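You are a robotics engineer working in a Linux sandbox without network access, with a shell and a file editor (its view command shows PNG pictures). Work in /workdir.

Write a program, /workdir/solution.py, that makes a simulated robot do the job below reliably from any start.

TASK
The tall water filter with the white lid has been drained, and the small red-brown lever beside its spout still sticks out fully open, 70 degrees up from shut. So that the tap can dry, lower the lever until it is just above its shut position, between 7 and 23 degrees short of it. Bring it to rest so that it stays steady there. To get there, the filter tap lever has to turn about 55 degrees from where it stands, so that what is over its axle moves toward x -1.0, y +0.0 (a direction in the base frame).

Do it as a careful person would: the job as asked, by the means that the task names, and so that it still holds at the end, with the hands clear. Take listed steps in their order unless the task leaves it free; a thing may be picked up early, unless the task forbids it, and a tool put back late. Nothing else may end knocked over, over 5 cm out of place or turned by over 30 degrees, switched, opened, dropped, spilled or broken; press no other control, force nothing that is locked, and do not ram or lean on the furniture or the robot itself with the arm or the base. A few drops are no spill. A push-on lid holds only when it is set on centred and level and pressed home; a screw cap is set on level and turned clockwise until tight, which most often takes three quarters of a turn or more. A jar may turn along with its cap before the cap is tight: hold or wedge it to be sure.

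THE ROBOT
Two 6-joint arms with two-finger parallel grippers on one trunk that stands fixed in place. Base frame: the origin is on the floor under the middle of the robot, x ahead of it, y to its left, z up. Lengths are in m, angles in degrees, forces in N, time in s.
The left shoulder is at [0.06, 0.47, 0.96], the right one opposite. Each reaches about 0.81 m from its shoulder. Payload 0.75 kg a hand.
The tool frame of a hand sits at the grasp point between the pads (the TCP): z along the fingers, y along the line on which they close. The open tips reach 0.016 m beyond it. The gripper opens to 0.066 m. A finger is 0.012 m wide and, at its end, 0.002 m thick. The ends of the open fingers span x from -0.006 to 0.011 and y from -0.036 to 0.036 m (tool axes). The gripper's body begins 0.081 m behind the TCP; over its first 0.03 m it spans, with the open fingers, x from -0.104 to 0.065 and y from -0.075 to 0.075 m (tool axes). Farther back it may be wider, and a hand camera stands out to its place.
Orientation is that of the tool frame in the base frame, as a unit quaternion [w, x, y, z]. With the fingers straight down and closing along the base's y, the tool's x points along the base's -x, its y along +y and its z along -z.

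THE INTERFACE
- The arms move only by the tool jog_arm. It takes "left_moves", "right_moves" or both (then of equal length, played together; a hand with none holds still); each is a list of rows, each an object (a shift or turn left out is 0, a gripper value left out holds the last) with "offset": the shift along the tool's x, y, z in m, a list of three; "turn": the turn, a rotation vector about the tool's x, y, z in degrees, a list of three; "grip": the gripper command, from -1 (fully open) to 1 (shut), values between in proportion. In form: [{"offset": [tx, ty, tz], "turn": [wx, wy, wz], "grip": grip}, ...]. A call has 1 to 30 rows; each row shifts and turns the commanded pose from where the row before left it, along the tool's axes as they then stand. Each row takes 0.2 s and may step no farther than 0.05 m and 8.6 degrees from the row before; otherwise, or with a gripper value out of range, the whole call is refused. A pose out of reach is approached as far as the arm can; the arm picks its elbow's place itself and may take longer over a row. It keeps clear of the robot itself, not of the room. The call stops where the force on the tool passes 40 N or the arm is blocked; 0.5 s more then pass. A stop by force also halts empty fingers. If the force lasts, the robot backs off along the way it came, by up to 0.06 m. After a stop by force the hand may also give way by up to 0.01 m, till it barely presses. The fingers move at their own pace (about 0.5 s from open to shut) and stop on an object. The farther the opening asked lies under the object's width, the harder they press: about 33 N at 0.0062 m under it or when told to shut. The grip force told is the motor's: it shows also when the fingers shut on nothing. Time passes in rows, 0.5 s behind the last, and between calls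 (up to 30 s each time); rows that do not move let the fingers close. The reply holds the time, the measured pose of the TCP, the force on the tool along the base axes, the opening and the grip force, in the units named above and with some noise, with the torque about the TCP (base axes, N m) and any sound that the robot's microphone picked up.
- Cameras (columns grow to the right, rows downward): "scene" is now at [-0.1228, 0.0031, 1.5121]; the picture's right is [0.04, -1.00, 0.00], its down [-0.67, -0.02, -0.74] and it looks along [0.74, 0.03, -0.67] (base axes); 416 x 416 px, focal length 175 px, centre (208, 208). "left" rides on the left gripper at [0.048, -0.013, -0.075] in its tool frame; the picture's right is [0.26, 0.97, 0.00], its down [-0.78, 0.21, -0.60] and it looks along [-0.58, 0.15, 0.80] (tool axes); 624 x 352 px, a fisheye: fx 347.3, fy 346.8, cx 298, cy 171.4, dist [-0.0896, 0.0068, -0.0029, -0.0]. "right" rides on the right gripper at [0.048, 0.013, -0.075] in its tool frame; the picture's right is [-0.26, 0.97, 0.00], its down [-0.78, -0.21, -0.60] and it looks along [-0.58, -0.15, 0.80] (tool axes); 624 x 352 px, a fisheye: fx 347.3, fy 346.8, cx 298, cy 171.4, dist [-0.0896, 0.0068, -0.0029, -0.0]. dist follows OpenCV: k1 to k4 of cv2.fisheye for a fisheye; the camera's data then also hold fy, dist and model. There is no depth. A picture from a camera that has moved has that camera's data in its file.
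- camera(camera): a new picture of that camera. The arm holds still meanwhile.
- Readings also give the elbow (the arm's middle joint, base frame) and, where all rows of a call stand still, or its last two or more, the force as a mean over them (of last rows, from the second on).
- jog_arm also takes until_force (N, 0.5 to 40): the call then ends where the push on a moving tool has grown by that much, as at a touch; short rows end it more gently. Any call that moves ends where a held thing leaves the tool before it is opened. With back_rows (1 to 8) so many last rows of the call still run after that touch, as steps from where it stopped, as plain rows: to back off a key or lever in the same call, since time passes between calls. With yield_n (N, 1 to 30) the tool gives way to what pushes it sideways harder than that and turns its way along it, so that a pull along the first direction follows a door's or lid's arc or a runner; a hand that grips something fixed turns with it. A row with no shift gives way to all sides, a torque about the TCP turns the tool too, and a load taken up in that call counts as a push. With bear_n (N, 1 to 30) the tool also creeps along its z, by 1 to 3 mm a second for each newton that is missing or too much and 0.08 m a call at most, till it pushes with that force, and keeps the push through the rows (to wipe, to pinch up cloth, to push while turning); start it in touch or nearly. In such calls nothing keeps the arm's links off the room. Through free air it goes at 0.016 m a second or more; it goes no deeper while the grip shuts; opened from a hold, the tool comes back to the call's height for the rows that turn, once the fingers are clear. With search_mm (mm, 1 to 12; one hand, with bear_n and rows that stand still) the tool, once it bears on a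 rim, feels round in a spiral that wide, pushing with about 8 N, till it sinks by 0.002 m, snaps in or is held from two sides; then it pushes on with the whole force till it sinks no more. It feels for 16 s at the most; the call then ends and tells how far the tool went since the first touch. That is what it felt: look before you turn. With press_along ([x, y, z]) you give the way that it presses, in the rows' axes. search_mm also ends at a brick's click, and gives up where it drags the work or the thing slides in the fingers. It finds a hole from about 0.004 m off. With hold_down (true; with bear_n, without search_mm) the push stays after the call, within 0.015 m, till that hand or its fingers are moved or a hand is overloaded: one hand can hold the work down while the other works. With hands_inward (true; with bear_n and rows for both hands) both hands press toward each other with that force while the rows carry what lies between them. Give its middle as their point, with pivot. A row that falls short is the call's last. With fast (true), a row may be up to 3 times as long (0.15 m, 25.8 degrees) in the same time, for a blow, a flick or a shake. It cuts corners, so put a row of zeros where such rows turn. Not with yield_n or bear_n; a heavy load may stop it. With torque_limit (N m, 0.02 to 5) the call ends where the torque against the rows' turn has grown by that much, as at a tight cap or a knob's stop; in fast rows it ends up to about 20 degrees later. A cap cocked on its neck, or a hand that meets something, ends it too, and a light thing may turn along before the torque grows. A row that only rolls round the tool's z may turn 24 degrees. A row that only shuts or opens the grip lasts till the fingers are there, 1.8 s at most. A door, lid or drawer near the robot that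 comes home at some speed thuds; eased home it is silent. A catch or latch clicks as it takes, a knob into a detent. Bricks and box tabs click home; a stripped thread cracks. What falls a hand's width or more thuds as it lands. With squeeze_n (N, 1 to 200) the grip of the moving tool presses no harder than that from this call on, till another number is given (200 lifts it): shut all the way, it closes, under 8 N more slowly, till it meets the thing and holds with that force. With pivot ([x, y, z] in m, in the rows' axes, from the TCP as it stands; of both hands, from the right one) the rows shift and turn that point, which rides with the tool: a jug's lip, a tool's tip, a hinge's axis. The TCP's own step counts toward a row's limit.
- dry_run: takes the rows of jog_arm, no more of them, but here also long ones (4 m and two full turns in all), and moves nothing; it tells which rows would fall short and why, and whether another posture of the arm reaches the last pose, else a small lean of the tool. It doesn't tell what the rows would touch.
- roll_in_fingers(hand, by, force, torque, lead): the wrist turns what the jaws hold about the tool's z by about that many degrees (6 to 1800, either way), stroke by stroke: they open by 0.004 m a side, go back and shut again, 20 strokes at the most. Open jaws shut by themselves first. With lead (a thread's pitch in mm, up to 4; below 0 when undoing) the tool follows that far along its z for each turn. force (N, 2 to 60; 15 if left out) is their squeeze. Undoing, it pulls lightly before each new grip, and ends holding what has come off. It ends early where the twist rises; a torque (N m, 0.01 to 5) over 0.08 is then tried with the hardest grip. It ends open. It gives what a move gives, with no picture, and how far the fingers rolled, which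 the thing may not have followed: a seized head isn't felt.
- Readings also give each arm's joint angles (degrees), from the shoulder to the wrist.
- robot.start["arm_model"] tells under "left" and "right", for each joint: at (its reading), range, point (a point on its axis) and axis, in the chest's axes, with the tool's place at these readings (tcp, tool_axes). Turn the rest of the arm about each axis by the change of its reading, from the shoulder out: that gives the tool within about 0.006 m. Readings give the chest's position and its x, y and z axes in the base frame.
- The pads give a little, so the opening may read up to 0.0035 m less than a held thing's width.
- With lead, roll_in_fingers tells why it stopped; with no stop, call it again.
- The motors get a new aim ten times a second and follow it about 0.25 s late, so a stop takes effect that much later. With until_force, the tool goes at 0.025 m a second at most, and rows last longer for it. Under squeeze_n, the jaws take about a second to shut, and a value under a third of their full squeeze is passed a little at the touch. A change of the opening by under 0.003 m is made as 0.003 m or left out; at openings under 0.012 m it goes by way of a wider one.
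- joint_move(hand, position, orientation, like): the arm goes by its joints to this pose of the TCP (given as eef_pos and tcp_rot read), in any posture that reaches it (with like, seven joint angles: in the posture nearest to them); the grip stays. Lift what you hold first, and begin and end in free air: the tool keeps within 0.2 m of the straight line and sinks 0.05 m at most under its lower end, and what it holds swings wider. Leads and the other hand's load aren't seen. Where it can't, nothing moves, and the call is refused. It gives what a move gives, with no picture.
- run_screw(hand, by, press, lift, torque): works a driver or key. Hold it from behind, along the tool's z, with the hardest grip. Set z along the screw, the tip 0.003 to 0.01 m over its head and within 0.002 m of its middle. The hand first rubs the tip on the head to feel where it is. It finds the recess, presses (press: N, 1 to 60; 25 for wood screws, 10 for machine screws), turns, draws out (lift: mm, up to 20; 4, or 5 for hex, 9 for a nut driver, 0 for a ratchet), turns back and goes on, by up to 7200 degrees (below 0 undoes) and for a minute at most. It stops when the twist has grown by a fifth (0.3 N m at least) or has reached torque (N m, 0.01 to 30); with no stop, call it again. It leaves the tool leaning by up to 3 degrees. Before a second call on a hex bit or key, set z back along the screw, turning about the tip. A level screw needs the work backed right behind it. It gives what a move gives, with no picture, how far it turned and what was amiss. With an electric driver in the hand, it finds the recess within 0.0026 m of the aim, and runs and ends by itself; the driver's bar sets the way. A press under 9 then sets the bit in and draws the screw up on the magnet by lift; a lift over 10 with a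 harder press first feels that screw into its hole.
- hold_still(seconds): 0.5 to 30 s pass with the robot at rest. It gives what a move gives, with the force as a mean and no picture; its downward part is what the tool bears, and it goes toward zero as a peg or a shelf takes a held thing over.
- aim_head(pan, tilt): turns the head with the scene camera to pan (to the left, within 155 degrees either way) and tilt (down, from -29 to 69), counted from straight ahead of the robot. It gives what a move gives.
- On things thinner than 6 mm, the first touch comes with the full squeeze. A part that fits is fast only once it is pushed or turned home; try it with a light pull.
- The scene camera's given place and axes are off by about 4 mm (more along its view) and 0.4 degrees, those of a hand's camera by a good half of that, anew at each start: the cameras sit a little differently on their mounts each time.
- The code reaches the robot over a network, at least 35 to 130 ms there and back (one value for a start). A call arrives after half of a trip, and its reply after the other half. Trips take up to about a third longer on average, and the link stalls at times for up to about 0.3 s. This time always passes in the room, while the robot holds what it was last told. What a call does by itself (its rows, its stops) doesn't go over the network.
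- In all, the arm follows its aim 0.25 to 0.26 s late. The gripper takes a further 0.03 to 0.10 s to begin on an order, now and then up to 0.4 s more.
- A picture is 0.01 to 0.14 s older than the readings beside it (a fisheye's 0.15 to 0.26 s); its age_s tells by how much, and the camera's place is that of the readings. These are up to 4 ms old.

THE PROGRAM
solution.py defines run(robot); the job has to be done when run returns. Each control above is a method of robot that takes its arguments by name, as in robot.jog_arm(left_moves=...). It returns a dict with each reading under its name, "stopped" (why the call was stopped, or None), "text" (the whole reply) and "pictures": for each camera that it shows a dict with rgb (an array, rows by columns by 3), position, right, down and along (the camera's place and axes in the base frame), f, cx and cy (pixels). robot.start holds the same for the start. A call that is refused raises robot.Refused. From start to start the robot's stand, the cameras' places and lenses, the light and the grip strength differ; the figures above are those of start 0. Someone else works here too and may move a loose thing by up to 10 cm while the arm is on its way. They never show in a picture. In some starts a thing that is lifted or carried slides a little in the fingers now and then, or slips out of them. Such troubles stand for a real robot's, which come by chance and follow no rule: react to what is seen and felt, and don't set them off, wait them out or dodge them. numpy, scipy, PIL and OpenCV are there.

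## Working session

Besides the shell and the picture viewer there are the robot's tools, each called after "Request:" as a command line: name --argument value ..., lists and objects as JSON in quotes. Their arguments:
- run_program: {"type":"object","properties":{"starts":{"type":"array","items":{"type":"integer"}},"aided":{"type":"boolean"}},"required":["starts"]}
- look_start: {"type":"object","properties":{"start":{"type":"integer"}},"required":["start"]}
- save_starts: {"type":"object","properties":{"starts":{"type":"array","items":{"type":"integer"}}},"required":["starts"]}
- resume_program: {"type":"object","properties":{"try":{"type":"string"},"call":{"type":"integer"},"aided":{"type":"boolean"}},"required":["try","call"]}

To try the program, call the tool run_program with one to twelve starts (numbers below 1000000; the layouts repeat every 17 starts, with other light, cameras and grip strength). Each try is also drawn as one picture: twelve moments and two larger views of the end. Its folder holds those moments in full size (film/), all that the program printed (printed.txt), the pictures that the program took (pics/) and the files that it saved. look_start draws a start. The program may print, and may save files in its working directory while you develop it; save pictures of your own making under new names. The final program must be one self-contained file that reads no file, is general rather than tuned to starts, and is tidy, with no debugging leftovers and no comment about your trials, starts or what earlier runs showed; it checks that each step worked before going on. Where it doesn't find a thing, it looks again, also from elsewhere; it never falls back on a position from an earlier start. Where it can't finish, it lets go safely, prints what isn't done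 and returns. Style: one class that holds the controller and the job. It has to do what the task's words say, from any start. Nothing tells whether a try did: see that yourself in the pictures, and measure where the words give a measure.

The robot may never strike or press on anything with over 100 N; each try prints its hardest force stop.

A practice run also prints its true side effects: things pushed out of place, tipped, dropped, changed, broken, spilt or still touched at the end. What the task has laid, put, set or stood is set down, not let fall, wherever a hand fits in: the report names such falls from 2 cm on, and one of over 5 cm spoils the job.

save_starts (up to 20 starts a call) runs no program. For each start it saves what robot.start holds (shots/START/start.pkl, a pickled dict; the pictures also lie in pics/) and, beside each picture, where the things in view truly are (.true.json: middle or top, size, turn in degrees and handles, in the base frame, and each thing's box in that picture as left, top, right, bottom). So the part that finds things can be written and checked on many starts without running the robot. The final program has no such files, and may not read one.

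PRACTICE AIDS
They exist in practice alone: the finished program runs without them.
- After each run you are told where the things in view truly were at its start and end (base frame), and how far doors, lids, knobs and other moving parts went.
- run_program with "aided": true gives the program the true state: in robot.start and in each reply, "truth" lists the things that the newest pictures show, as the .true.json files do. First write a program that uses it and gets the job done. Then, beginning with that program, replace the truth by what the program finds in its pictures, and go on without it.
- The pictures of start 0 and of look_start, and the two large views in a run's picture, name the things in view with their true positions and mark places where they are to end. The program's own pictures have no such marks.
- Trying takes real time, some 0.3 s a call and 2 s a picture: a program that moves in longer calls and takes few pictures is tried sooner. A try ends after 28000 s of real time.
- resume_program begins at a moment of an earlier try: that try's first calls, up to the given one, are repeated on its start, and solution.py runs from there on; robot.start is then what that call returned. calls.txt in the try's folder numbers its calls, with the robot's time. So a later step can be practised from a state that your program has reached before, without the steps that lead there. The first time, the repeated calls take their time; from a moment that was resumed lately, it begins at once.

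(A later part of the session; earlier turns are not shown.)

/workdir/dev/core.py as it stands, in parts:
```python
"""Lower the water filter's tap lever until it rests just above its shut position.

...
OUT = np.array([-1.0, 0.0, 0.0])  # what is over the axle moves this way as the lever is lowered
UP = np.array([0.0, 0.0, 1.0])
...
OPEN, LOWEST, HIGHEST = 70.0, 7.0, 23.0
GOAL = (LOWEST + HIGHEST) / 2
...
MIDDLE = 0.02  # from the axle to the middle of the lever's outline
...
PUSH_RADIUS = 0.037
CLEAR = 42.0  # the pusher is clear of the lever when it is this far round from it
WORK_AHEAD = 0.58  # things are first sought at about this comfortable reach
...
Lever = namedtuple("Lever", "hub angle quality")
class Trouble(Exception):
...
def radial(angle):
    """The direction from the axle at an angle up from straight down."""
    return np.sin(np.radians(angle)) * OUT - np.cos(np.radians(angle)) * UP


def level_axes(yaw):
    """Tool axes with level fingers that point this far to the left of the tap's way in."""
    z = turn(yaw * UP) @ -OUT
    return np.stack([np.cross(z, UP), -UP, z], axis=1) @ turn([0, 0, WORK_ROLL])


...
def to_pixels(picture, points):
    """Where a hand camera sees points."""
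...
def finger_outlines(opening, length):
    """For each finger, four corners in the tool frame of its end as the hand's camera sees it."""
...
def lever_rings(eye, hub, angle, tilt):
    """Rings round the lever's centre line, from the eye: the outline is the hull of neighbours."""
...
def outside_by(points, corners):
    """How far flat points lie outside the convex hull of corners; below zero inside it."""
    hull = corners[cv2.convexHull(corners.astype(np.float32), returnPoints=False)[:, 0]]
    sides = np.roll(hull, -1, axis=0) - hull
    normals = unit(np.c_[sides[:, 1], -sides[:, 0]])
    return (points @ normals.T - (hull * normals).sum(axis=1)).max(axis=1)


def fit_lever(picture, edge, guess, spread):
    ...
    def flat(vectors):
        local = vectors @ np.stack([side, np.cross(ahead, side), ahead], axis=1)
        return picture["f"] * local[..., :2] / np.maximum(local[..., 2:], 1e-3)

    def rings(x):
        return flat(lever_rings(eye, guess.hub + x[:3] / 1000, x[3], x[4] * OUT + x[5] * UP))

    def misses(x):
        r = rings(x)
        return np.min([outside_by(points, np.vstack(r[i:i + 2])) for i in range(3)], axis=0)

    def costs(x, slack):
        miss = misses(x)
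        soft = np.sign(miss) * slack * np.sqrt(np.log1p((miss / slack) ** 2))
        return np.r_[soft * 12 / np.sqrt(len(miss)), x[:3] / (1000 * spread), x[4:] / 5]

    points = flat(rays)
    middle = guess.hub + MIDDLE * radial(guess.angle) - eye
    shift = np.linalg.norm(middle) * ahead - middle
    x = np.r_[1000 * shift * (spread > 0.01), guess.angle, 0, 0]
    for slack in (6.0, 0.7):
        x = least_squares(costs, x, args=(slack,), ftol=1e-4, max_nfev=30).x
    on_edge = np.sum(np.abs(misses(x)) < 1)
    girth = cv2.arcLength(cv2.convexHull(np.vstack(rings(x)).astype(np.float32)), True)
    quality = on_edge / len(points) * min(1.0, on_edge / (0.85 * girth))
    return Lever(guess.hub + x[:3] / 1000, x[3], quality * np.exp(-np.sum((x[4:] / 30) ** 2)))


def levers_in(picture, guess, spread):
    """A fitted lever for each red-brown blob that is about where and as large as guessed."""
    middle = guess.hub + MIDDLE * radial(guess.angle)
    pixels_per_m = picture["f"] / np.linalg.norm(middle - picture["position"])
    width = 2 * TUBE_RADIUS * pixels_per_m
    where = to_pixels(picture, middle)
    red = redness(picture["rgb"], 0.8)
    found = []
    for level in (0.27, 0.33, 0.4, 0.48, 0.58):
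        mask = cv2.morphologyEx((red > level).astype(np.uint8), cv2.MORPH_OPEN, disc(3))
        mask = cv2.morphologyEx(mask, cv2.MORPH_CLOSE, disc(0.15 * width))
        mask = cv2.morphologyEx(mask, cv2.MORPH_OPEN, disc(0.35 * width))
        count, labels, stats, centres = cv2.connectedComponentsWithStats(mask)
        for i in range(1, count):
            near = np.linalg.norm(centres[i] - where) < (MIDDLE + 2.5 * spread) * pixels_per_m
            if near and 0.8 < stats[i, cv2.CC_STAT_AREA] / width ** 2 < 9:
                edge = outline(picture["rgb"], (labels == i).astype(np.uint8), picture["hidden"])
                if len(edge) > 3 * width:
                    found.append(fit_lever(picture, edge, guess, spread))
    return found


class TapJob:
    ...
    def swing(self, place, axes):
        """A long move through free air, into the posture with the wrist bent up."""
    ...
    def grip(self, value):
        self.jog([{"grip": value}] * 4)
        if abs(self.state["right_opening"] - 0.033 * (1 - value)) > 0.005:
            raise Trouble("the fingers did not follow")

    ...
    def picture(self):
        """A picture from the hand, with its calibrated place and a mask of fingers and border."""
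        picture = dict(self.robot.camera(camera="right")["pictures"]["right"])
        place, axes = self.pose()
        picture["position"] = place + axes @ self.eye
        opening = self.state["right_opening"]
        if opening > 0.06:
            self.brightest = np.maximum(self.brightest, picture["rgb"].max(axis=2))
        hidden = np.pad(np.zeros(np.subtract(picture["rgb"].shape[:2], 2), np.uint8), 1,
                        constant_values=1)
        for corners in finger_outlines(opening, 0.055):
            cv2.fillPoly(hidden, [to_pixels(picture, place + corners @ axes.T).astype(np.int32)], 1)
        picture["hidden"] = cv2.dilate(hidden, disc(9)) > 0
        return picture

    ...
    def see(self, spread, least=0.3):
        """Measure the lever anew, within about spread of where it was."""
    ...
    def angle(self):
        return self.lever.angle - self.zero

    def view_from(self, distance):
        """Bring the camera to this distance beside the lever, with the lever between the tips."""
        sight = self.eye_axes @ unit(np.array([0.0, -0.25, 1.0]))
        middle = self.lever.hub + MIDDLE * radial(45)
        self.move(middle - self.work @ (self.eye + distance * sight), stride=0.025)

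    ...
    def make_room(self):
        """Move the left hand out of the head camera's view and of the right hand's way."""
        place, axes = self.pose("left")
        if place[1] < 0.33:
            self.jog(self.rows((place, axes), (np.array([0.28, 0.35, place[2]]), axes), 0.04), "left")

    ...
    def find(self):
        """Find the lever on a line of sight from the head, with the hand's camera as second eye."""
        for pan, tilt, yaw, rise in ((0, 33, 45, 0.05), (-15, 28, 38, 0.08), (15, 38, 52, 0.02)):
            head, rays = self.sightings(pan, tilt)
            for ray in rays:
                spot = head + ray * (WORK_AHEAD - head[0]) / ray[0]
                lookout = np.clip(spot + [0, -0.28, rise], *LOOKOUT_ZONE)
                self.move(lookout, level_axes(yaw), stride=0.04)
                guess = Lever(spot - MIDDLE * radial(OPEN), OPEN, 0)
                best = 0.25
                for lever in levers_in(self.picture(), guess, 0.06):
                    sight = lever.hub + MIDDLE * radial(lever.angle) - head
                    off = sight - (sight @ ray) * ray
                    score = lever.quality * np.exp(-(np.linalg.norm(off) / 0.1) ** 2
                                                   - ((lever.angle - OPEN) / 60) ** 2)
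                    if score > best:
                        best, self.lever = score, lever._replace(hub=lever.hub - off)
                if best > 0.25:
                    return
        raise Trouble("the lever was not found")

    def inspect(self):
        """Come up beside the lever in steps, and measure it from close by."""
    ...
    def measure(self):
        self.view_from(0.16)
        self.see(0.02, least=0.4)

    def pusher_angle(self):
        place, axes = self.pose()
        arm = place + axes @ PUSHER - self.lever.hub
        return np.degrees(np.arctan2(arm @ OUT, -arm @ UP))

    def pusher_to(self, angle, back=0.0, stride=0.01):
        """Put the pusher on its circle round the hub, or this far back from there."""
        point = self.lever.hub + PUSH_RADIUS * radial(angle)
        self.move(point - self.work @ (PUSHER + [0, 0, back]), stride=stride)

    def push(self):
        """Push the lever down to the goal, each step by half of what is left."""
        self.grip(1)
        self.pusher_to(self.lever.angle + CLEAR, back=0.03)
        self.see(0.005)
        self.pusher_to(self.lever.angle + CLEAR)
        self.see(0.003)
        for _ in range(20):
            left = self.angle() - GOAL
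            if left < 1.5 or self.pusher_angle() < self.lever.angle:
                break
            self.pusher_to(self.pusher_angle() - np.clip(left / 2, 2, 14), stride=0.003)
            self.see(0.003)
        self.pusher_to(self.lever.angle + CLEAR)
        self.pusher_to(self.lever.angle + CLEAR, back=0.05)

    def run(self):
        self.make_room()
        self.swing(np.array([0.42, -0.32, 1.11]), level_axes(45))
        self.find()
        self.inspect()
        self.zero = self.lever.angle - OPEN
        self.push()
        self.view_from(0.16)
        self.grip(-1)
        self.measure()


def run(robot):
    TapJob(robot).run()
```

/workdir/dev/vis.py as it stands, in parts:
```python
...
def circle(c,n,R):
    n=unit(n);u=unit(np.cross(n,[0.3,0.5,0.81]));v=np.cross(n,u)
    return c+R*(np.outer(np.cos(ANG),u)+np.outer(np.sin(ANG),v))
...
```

View /workdir/dev/m.png

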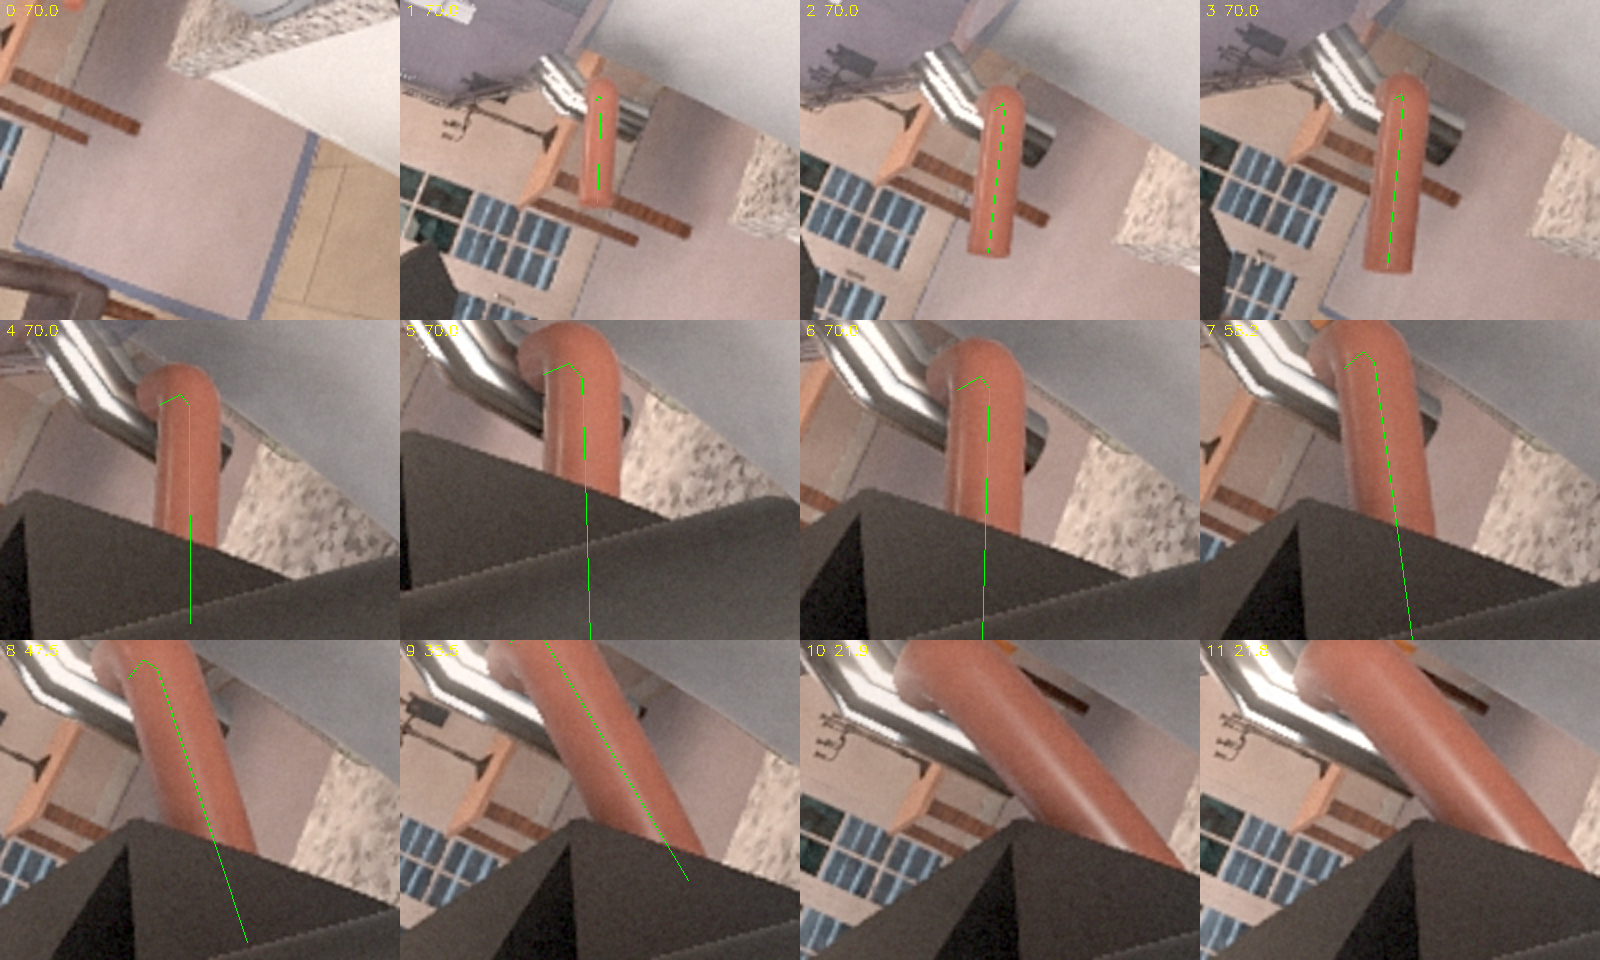

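View /workdir/dev/m1.png

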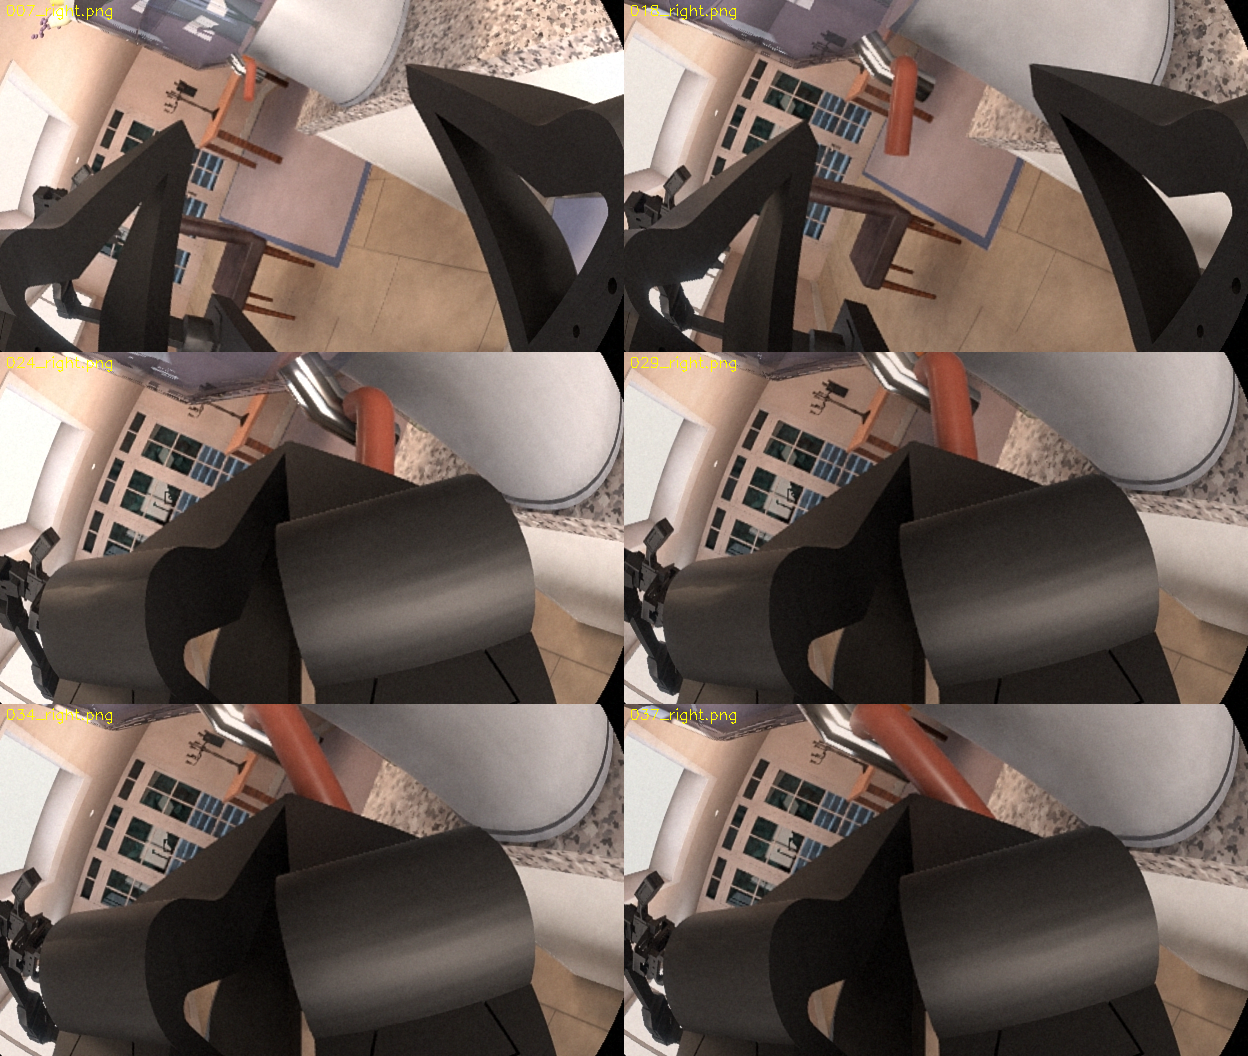

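```bash
cd /workdir; python3 - <<'E'
s=open('dev/core.py').read()
old=s[s.index('    def rings(x):'):s.index('def levers_in')]
new='''    def rings(x):
        return lever_rings(eye, guess.hub + x[:3] / 1000, x[3], x[4] * OUT + x[5] * UP)

    def misses(x):
        r = flat(rings(x))
        return np.min([outside_by(points, np.vstack(r[i:i + 2])) for i in range(3)], axis=0)

    def costs(x, slack):
        miss = misses(x)
        soft = np.sign(miss) * slack * np.sqrt(np.log1p((miss / slack) ** 2))
        return np.r_[soft * 12 / np.sqrt(len(miss)), x[:3] / (1000 * spread), x[4:] / 5]

    points = flat(rays)
    middle = guess.hub + MIDDLE * radial(guess.angle) - eye
    shift = np.linalg.norm(middle) * ahead - middle
    x = np.r_[1000 * shift * (spread > 0.01), guess.angle, 0, 0]
    for slack in (6.0, 0.7):
        x = least_squares(costs, x, args=(slack,), ftol=1e-4, max_nfev=30).x
    hull = cv2.convexHull(to_pixels(picture, eye + np.vstack(rings(x))).astype(np.int32))
    rim = cv2.polylines(np.zeros(picture["hidden"].shape, np.uint8), [hull], True, 1)
    on_edge = np.sum(np.abs(misses(x)) < 1)
    quality = on_edge / max(len(points), rim[~picture["hidden"]].sum())
    return Lever(guess.hub + x[:3] / 1000, x[3], quality * np.exp(-np.sum((x[4:] / 30) ** 2)))


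'''
s=s.replace(old,new)
open('dev/core.py','w').write(s)
E
cat > dev/t_fit.py <<'E'
import sys; sys.path.insert(0,'dev')
import core,pickle,numpy as np,cv2,time
from core import *
log=pickle.load(open(sys.argv[1]+'/log.pkl','rb'))
ims=[]
hub=log[4]['fit'][0]
for i,l in enumerate(log):
    if not l.get('spread'): continue
    g=Lever(*l['guess'])
    if i>4: g=g._replace(hub=hub)
    t=time.time();f=levers_in(l['p'],g,l['spread'])
    print(i,l['truth']['now'],[(round(x.angle,1),round(x.quality,2),((x.hub-g.hub)*1000).round(0).tolist()) for x in f],round(time.time()-t,1))
    if i in(3,5,8,10):
        im=l['p']['rgb'][...,::-1].copy();im[l['p']['hidden'],1]=128;ims.append(im)
cv2.imwrite('dev/m.png',np.vstack([np.hstack(ims[:2]),np.hstack(ims[2:])]))
E
python3 dev/t_fit.py runs/009_start0
```

```text
1 70.0 [(np.float64(-10.0), np.float64(0.5), [-100.0, 56.0, -11.0]), (np.float64(-4.3), np.float64(0.62), [-103.0, 61.0, -89.0]), (np.float64(71.4), np.float64(0.35), [10.0, -30.0, 10.0]), (np.float64(1.6), np.float64(0.46), [-28.0, 56.0, 7.0]), (np.float64(-7.4), np.float64(0.43), [-110.0, 121.0, -105.0]), (np.float64(29.6), np.float64(0.11), [-12.0, -51.0, 13.0]), (np.float64(72.1), np.float64(0.82), [15.0, -4.0, 7.0]), (np.float64(72.1), np.float64(0.61), [22.0, 31.0, 2.0])] 1.3
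2 70.0 [(np.float64(75.7), np.float64(0.48), [-1.0, -11.0, -4.0]), (np.float64(-11.0), np.float64(0.44), [-92.0, 69.0, -4.0]), (np.float64(74.9), np.float64(0.59), [-1.0, -10.0, -3.0]), (np.float64(74.2), np.float64(0.75), [-1.0, -9.0, -3.0]), (np.float64(73.0), np.float64(0.75), [-1.0, -6.0, -3.0]), (np.float64(69.2), np.float64(0.39), [-0.0, 13.0, -8.0])] 0.8
3 70.0 [(np.float64(75.1), np.float64(0.53), [-3.0, 5.0, -8.0]), (np.float64(-10.1), np.float64(0.55), [-85.0, 103.0, -7.0]), (np.float64(74.8), np.float64(0.77), [-3.0, 5.0, -7.0]), (np.float64(73.7), np.float64(0.82), [-3.0, 6.0, -7.0]), (np.float64(73.4), np.float64(0.79), [-3.0, 8.0, -7.0]), (np.float64(69.6), np.float64(0.56), [6.0, 46.0, -15.0])] 0.7
4 70.0 [(np.float64(73.4), np.float64(0.83), [-2.0, -5.0, -3.0]), (np.float64(72.7), np.float64(0.9), [-2.0, -4.0, -3.0]), (np.float64(72.7), np.float64(0.93), [-1.0, -3.0, -3.0]), (np.float64(72.3), np.float64(0.69), [1.0, 1.0, -3.0]), (np.float64(66.4), np.float64(0.5), [10.0, 21.0, -12.0])] 0.7
5 70.0 [(np.float64(71.8), np.float64(0.8), [-1.0, -3.0, -1.0]), (np.float64(71.0), np.float64(0.84), [-1.0, -2.0, -1.0]), (np.float64(70.6), np.float64(0.73), [0.0, 0.0, -2.0]), (np.float64(62.6), np.float64(0.36), [-3.0, 3.0, -2.0]), (np.float64(59.8), np.float64(0.29), [6.0, 21.0, -11.0])] 0.5
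6 70.0 [(np.float64(74.0), np.float64(0.84), [1.0, -1.0, -2.0]), (np.float64(73.0), np.float64(0.84), [1.0, -1.0, -2.0]), (np.float64(64.2), np.float64(0.4), [-4.0, -1.0, -1.0]), (np.float64(69.9), np.float64(0.61), [1.0, 2.0, -1.0]), (np.float64(61.7), np.float64(0.24), [6.0, 18.0, -7.0])] 0.6
7 58.2 [(np.float64(63.5), np.float64(0.84), [1.0, -2.0, -2.0]), (np.float64(62.9), np.float64(0.73), [2.0, -1.0, -2.0]), (np.float64(55.8), np.float64(0.59), [6.0, 1.0, 1.0]), (np.float64(56.1), np.float64(0.52), [3.0, 5.0, -1.0]), (np.float64(53.9), np.float64(0.38), [8.0, 18.0, -7.0])] 0.9
8 47.5 [(np.float64(53.3), np.float64(0.86), [2.0, -1.0, -2.0]), (np.float64(52.1), np.float64(0.88), [2.0, -1.0, -2.0]), (np.float64(47.1), np.float64(0.48), [2.0, 2.0, 0.0]), (np.float64(46.5), np.float64(0.58), [5.0, 6.0, -1.0]), (np.float64(47.4), np.float64(0.37), [3.0, 13.0, -6.0])] 0.9
9 35.5 [(np.float64(41.0), np.float64(0.83), [2.0, -3.0, -2.0]), (np.float64(39.0), np.float64(0.73), [0.0, -2.0, -3.0]), (np.float64(38.2), np.float64(0.64), [-0.0, -0.0, -3.0]), (np.float64(42.1), np.float64(0.73), [11.0, 5.0, 5.0]), (np.float64(35.8), np.float64(0.3), [16.0, 11.0, 6.0])] 1.0
10 21.9 [(np.float64(38.7), np.float64(0.46), [9.0, 4.0, 2.0]), (np.float64(24.8), np.float64(0.52), [4.0, -5.0, 5.0]), (np.float64(24.1), np.float64(0.42), [1.0, -1.0, -1.0]), (np.float64(19.5), np.float64(0.17), [2.0, 5.0, -3.0])] 0.9
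11 21.8 [(np.float64(38.3), np.float64(0.44), [8.0, 3.0, 1.0]), (np.float64(31.5), np.float64(0.46), [7.0, 5.0, 3.0]), (np.float64(23.8), np.float64(0.41), [1.0, -1.0, -1.0]), (np.float64(19.9), np.float64(0.29), [12.0, 1.0, 20.0])] 0.8
```

View /workdir/dev/m.png

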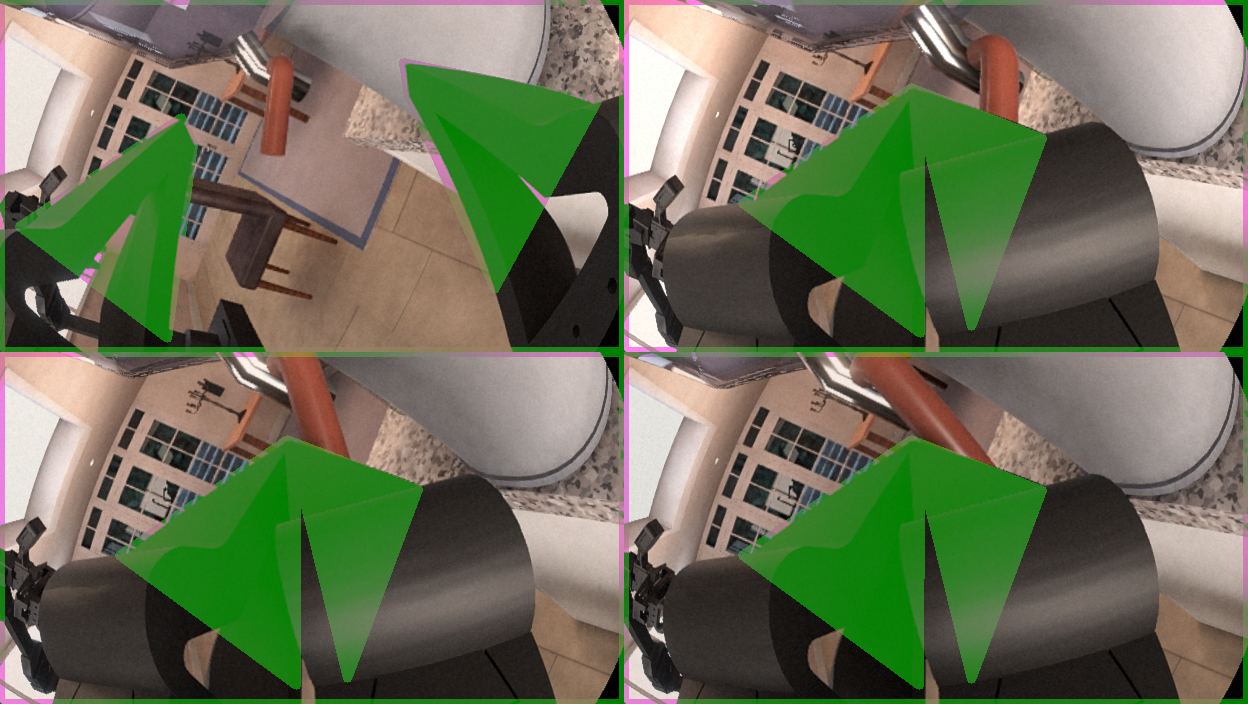

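```bash
cd /workdir; python3 - <<'E'
s=open('dev/core.py').read()
s=s.replace('''    quality = on_edge / max(len(points), rim[~picture["hidden"]].sum())
    return Lever(guess.hub + x[:3] / 1000, x[3], quality * np.exp(-np.sum((x[4:] / 30) ** 2)))
''','''    surprise = np.r_[x[:3] / (5000 * spread), (x[3] - guess.angle) / 60, x[4:] / 30]
    quality = on_edge / max(len(points), rim[~picture["hidden"]].sum())
    return Lever(guess.hub + x[:3] / 1000, x[3], quality * np.exp(-surprise @ surprise))
''')
s=s.replace('''        for corners in finger_outlines(opening, 0.055):
            cv2.fillPoly''','''        knuckle = np.array([[0.0185, 0.01, -0.039], [0.0185, 0.04, -0.039], [0, 0.04, -0.05], [0, 0, -0.05]])
        for corners in (*finger_outlines(opening, 0.055), knuckle + [0, opening / 2, 0]):
            cv2.fillPoly''')
s=s.replace('''                    score = lever.quality * np.exp(-(np.linalg.norm(off) / 0.1) ** 2
                                                   - ((lever.angle - OPEN) / 60) ** 2)
''','''                    score = lever.quality * np.exp(-(np.linalg.norm(off) / 0.1) ** 2)
''')
old=s[s.index('    def push(self):'):s.index('def run(robot)')]
new='''    def push(self):
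        """Push the lever down to the goal, each step by half of what is left."""
        self.grip(1)
        self.pusher_to(self.lever.angle + CLEAR, back=0.03)
        self.see(0.005)
        hub = self.lever.hub
        self.pusher_to(self.lever.angle + CLEAR)
        for _ in range(20):
            left = self.angle() - GOAL
            if left < 1.5 or self.pusher_angle() < self.lever.angle:
                break
            self.pusher_to(self.pusher_angle() - np.clip(left / 2, 2, 14), stride=0.003)
            self.lever = Lever(hub, min(self.lever.angle, self.pusher_angle() - TOUCH), 0)
            self.see(0.003)
            self.lever = self.lever._replace(hub=hub)
        self.pusher_to(self.lever.angle + CLEAR)
        self.pusher_to(self.lever.angle + CLEAR, back=0.05)

    def run(self):
        self.make_room()
        self.swing(np.array([0.42, -0.32, 1.11]), level_axes(45))
        self.find()
        self.inspect()
        self.zero = self.lever.angle - OPEN
        self.push()
        self.view_from(0.16)
        self.grip(-1)
        self.measure()
        self.robot.hold_still(seconds=3)
        self.measure()


'''
s=s.replace(old,new)
s=s.replace('''CLEAR = 42.0  # the pusher is clear of the lever when it is this far round from it''','''TOUCH, CLEAR = 24.0, 42.0  # this far round from the lever, the pusher touches it or is clear of it''')
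open('dev/core.py','w').write(s)
E
cat dev/core.py dev/wrap.py > solution.py
```

```text
(no output)
```

Request:
run_program --starts '[0,1,2]' --aided true

```text
start 0: the program ran to its end; ended at 65 s after 44 calls; force stops 0; side effects: none; picture: runs/010_start0/film.png
truly, at the start (base frame, m): filter tap lever middle [0.564, -0.048, 1.055], turned to 70.0 degrees (shut 0.0, open 70.0)
truly, at the end (base frame, m): filter tap lever middle [0.575, -0.048, 1.043], turned to 12.4 degrees (shut 0.0, open 70.0); water filter tank middle [0.717, -0.022, 1.055], turned -90.0 degrees; filter top tank middle [0.715, -0.022, 1.216], turned -90.0 degrees; slim vase middle [0.727, 0.115, 1.09], turned -90.0 degrees; filter lid middle [0.715, -0.023, 1.314], turned -90.0 degrees; glass cake stand middle [0.864, -0.335, 0.977], turned -90.0 degrees; tied tulip bunch middle [0.73, 0.104, 1.241], turned -90.0 degrees; crumb brush middle [0.883, -0.345, 1.049], turned -1.0 degrees
truly, parts that move: filter tap lever turns from 0 (shut) to 70 (open) degrees: 70 at the start, 12.4 to 70 on the way, 12.4 at the end; bin lid turns from 0 (shut) to 100 (open) degrees: -0 at the start, -0 to -0 on the way, -0 at the end
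found [ 0.557 -0.048  1.078] 71 0.83 [-0.4, -16.3, 0.0, 141.4, -60.7, -54.7, -89.4]
 1 t18 hub [ 570.7  -51.7 1084.9] fit 71.3 ang - true 70.0 q 0.69 pusher 84 r 78 y -155 cpu 1.1
 2 t21 hub [ 569.8  -57.7 1080.9] fit 72.7 ang - true 70.0 q 0.77 pusher 93 r 55 y -94 cpu 1.1
eye [-8.  -0.8  2.8] [24.0, 11.0, 0.0, 110.8, -49.1, -43.2, -95.7]
 3 t24 hub [ 566.8  -56.9 1074.3] fit 74.9 ang - true 70.0 q 0.86 pusher 95 r 40 y -69 cpu 0.7
 4 t29 hub [ 565.9  -58.3 1072.2] fit 73.0 ang 68.1 true 70.0 q 0.93 pusher 111 r 52 y -22 cpu 0.6
 5 t33 hub [ 565.7  -60.  1070.2] fit 71.9 ang 67.0 true 69.8 q 0.79 pusher 99 r 38 y 2 cpu 0.5
 6 t36 hub [ 566.4  -62.1 1070.4] fit 65.2 ang 60.3 true 60.0 q 0.77 pusher 86 r 37 y 3 cpu 0.4
 7 t38 hub [ 566.8  -61.5 1069.7] fit 54.3 ang 49.4 true 49.5 q 0.78 pusher 75 r 37 y 3 cpu 0.6
 8 t41 hub [ 567.1  -61.9 1069.5] fit 45.2 ang 40.2 true 40.2 q 0.76 pusher 62 r 36 y 5 cpu 0.6
 9 t43 hub [ 568.1  -62.1 1070.1] fit 35.2 ang 30.3 true 28.4 q 0.62 pusher 51 r 37 y 5 cpu 0.6
10 t46 hub [ 570.7  -60.  1071.6] fit 31.6 ang 26.7 true 21.8 q 0.55 pusher 46 r 41 y 2 cpu 0.4
11 t48 hub [ 568.7  -61.3 1070.9] fit 22.7 ang 17.7 true 15.2 q 0.58 pusher 40 r 38 y 4 cpu 0.9
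12 t50 hub [ 568.2  -60.7 1071.2] fit 19.5 ang 14.5 true 12.9 q 0.54 pusher 38 r 37 y 3 cpu 0.4
13 t60 hub [ 568.   -57.7 1074.5] fit 18.4 ang 13.5 true 12.4 q 0.86 pusher 83 r 44 y -69 cpu 0.6
14 t65 hub [ 567.4  -57.5 1074.7] fit 18.2 ang 13.3 true 12.4 q 0.95 pusher 84 r 41 y -69 cpu 0.5

start 1: the program ran to its end; ended at 64 s after 46 calls; force stops 0; side effects: none; picture: runs/010_start1/film.png
truly, at the start (base frame, m): filter tap lever middle [0.564, 0.052, 1.055], turned to 70.0 degrees (shut 0.0, open 70.0); slim vase middle [0.727, 0.215, 1.09], turned -90.0 degrees
truly, at the end (base frame, m): filter tap lever middle [0.575, 0.052, 1.043], turned to 12.6 degrees (shut 0.0, open 70.0); water filter tank middle [0.717, 0.078, 1.055], turned -90.0 degrees; filter top tank middle [0.715, 0.078, 1.216], turned -90.0 degrees; slim vase middle [0.727, 0.215, 1.09], turned -90.0 degrees; filter lid middle [0.715, 0.077, 1.314], turned -90.0 degrees; glass cake stand middle [0.864, -0.235, 0.977], turned -90.0 degrees; tied tulip bunch middle [0.73, 0.204, 1.241], turned -90.0 degrees; crumb brush middle [0.883, -0.245, 1.049], turned -1.0 degrees
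truly, parts that move: filter tap lever turns from 0 (shut) to 70 (open) degrees: 70 at the start, 12.6 to 70 on the way, 12.6 at the end; bin lid turns from 0 (shut) to 100 (open) degrees: -0 at the start, -0 to -0 on the way, -0 at the end
found [0.596 0.06  1.059] 73 0.9 [26.5, -12.3, 0.0, 136.7, -31.3, -37.6, -109.7]
 1 t18 hub [ 587.6   47.9 1058.5] fit 71.5 ang - true 70.0 q 0.63 pusher 89 r 60 y -142 cpu 1.2
 2 t21 hub [ 586.5   40.3 1059.9] fit 72.7 ang - true 70.0 q 0.83 pusher 86 r 54 y -94 cpu 0.5
eye [-4.4 -1.6  1.2] [35.1, 24.1, 0.0, 96.6, -35.1, -35.9, -104.9]
 3 t23 hub [ 582.9   44.4 1058.5] fit 72.7 ang - true 70.0 q 0.83 pusher 80 r 39 y -70 cpu 0.5
 4 t28 hub [ 583.7   43.1 1058. ] fit 76.0 ang 73.3 true 70.0 q 0.84 pusher 107 r 53 y -24 cpu 0.5
 5 t32 hub [ 582.7   44.7 1057.5] fit 72.4 ang 69.6 true 69.6 q 0.74 pusher 103 r 36 y -1 cpu 0.4
 6 t35 hub [ 584.    44.6 1057.2] fit 63.7 ang 61.0 true 57.3 q 0.76 pusher 88 r 37 y -2 cpu 0.5
 7 t37 hub [ 583.    44.5 1058.4] fit 51.8 ang 49.0 true 45.6 q 0.71 pusher 71 r 35 y -3 cpu 0.4
 8 t40 hub [ 582.    44.6 1059.1] fit 38.4 ang 35.7 true 33.2 q 0.71 pusher 57 r 36 y -2 cpu 0.5
 9 t42 hub [ 579.3   44.5 1058.7] fit 22.9 ang 20.2 true 23.3 q 0.49 pusher 45 r 35 y -1 cpu 0.5
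10 t44 hub [ 585.1   48.9 1061. ] fit 32.4 ang 29.7 true 22.6 q 0.46 pusher 48 r 40 y -5 cpu 0.3
11 t46 hub [ 581.1   43.9 1058.9] fit 21.2 ang 18.4 true 16.3 q 0.70 pusher 41 r 36 y 0 cpu 0.4
12 t48 hub [ 581.1   43.9 1058.7] fit 20.0 ang 17.3 true 15.7 q 0.74 pusher 41 r 36 y -0 cpu 0.4
13 t50 hub [ 581.2   44.  1058.8] fit 18.1 ang 15.3 true 13.6 q 0.77 pusher 39 r 37 y -0 cpu 0.6
14 t59 hub [ 581.8   45.4 1056.9] fit 15.5 ang 12.7 true 12.6 q 0.86 pusher 80 r 42 y -68 cpu 0.3
15 t64 hub [ 582.7   43.8 1058.2] fit 16.4 ang 13.7 true 12.6 q 0.91 pusher 80 r 44 y -64 cpu 0.3

start 2: the program ran to its end; ended at 59 s after 42 calls; force stops 0; side effects: none; picture: runs/010_start2/film.png
truly, at the start (base frame, m): filter tap lever middle [0.564, 0.002, 1.055], turned to 70.0 degrees (shut 0.0, open 70.0)
truly, at the end (base frame, m): filter tap lever middle [0.576, 0.002, 1.043], turned to 11.3 degrees (shut 0.0, open 70.0); water filter tank middle [0.717, 0.028, 1.055], turned -90.0 degrees; filter top tank middle [0.715, 0.028, 1.216], turned -90.0 degrees; slim vase middle [0.727, 0.165, 1.09], turned -90.0 degrees; filter lid middle [0.715, 0.027, 1.314], turned -90.0 degrees; glass cake stand middle [0.864, -0.285, 0.977], turned -90.0 degrees; tied tulip bunch middle [0.73, 0.154, 1.241], turned -90.0 degrees; crumb brush middle [0.883, -0.295, 1.049], turned -1.0 degrees
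truly, parts that move: filter tap lever turns from 0 (shut) to 70 (open) degrees: 70 at the start, 11.3 to 70 on the way, 11.3 at the end; bin lid turns from 0 (shut) to 100 (open) degrees: -0 at the start, -0 to -0 on the way, -0 at the end
found [0.587 0.002 1.051] 77 0.82 [13.1, -14.7, 0.0, 140.7, -46.3, -46.5, -99.3]
 1 t17 hub [ 604.2   -9.8 1067.4] fit 77.0 ang - true 70.0 q 0.36 pusher 77 r 85 y -144 cpu 0.6
 2 t19 hub [ 598.7  -20.8 1067. ] fit 77.9 ang - true 70.0 q 0.81 pusher 89 r 50 y -89 cpu 0.6
eye [-3.6 -1.2  2. ] [27.5, 20.5, 0.0, 100.4, -45.0, -40.4, -97.7]
 3 t22 hub [ 596.2  -18.7 1064.5] fit 78.4 ang - true 70.0 q 0.87 pusher 83 r 41 y -69 cpu 0.3
 4 t26 hub [ 592.2  -18.2 1058.7] fit 79.8 ang 71.4 true 70.0 q 0.74 pusher 117 r 50 y -26 cpu 0.4
 5 t30 hub [ 593.   -17.4 1056.3] fit 79.2 ang 70.8 true 69.5 q 0.74 pusher 109 r 38 y -1 cpu 0.5
 6 t33 hub [ 594.   -20.3 1057. ] fit 71.4 ang 63.0 true 59.1 q 0.67 pusher 95 r 39 y 2 cpu 0.4
 7 t35 hub [ 594.2  -20.8 1056.5] fit 58.3 ang 49.9 true 47.5 q 0.69 pusher 82 r 38 y 3 cpu 0.4
 8 t38 hub [ 594.8  -21.2 1056.8] fit 49.6 ang 41.2 true 38.3 q 0.69 pusher 69 r 38 y 3 cpu 0.5
 9 t40 hub [ 595.9  -23.  1058.6] fit 43.0 ang 34.6 true 29.6 q 0.56 pusher 57 r 40 y 5 cpu 0.5
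10 t42 hub [ 597.6  -21.9 1059.5] fit 33.3 ang 24.9 true 19.3 q 0.54 pusher 48 r 42 y 3 cpu 0.5
11 t44 hub [ 595.6  -22.6 1059.6] fit 22.7 ang 14.3 true 12.6 q 0.52 pusher 41 r 40 y 4 cpu 0.5
12 t53 hub [ 597.1  -22.3 1063. ] fit 22.1 ang 13.7 true 11.3 q 0.85 pusher 78 r 49 y -63 cpu 0.7
13 t59 hub [ 596.6  -21.4 1063.8] fit 22.1 ang 13.7 true 11.3 q 0.86 pusher 81 r 45 y -67 cpu 0.2
```

```bash
cd /workdir; cat > dev/dbg.py <<'E'
import sys; sys.path.insert(0,'dev')
import core,pickle,numpy as np,cv2
from core import *
ims=[]
orig=core.fit_lever;keep=[]
def spy(p,e,g,s):
    r=orig(p,e,g,s);keep.append((r,e));return r
core.fit_lever=spy
for a in sys.argv[1:]:
    run,i=a.split(':');l=pickle.load(open('runs/'+run+'/log.pkl','rb'))[int(i)];p=l['p']
    keep.clear();levers_in(p,Lever(*l['guess']),l.get('spread',0.06))
    g=max(keep,key=lambda k:k[0].quality) if keep else (Lever(*l['guess']),np.zeros((0,2)))
    c=to_pixels(p,g[0].hub+0.02*radial(g[0].angle));c=np.clip(c,[85,65],[539,287]).astype(int);K=3
    sl=np.s_[c[1]-65:c[1]+65,c[0]-85:c[0]+85]
    im=cv2.resize((255*(p['rgb'][sl][...,::-1]/255.)**0.7).astype(np.uint8),None,fx=K,fy=K,interpolation=cv2.INTER_CUBIC)
    T=lambda px:((px-c+[85,65]+0.5)*K).astype(np.int32)
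    R=to_pixels(p,p['position']+lever_rings(p['position'],g[0].hub,g[0].angle,np.zeros(3)))
    for k in range(3): cv2.polylines(im,[cv2.convexHull(T(np.vstack(R[k:k+2])))],True,(255,200,0),1)
    for e in T(g[1]): cv2.circle(im,tuple(e),1,(0,255,0),-1)
    cv2.putText(im,'%s true %s fit %.1f q %.2f'%(a,l['truth'] and l['truth']['now'],g[0].angle,g[0].quality),(5,380),0,0.5,(0,255,255),1)
    ims.append(im)
while len(ims)%3: ims.append(ims[0]*0)
cv2.imwrite('dev/m.png',np.vstack([np.hstack(ims[k:k+3]) for k in range(0,len(ims),3)]))
E
python3 dev/dbg.py 010_start0:10 010_start0:12 010_start0:13 010_start1:9 010_start1:10 010_start1:4 010_start2:9 010_start2:10 010_start2:1
```

```text
(no output)
```

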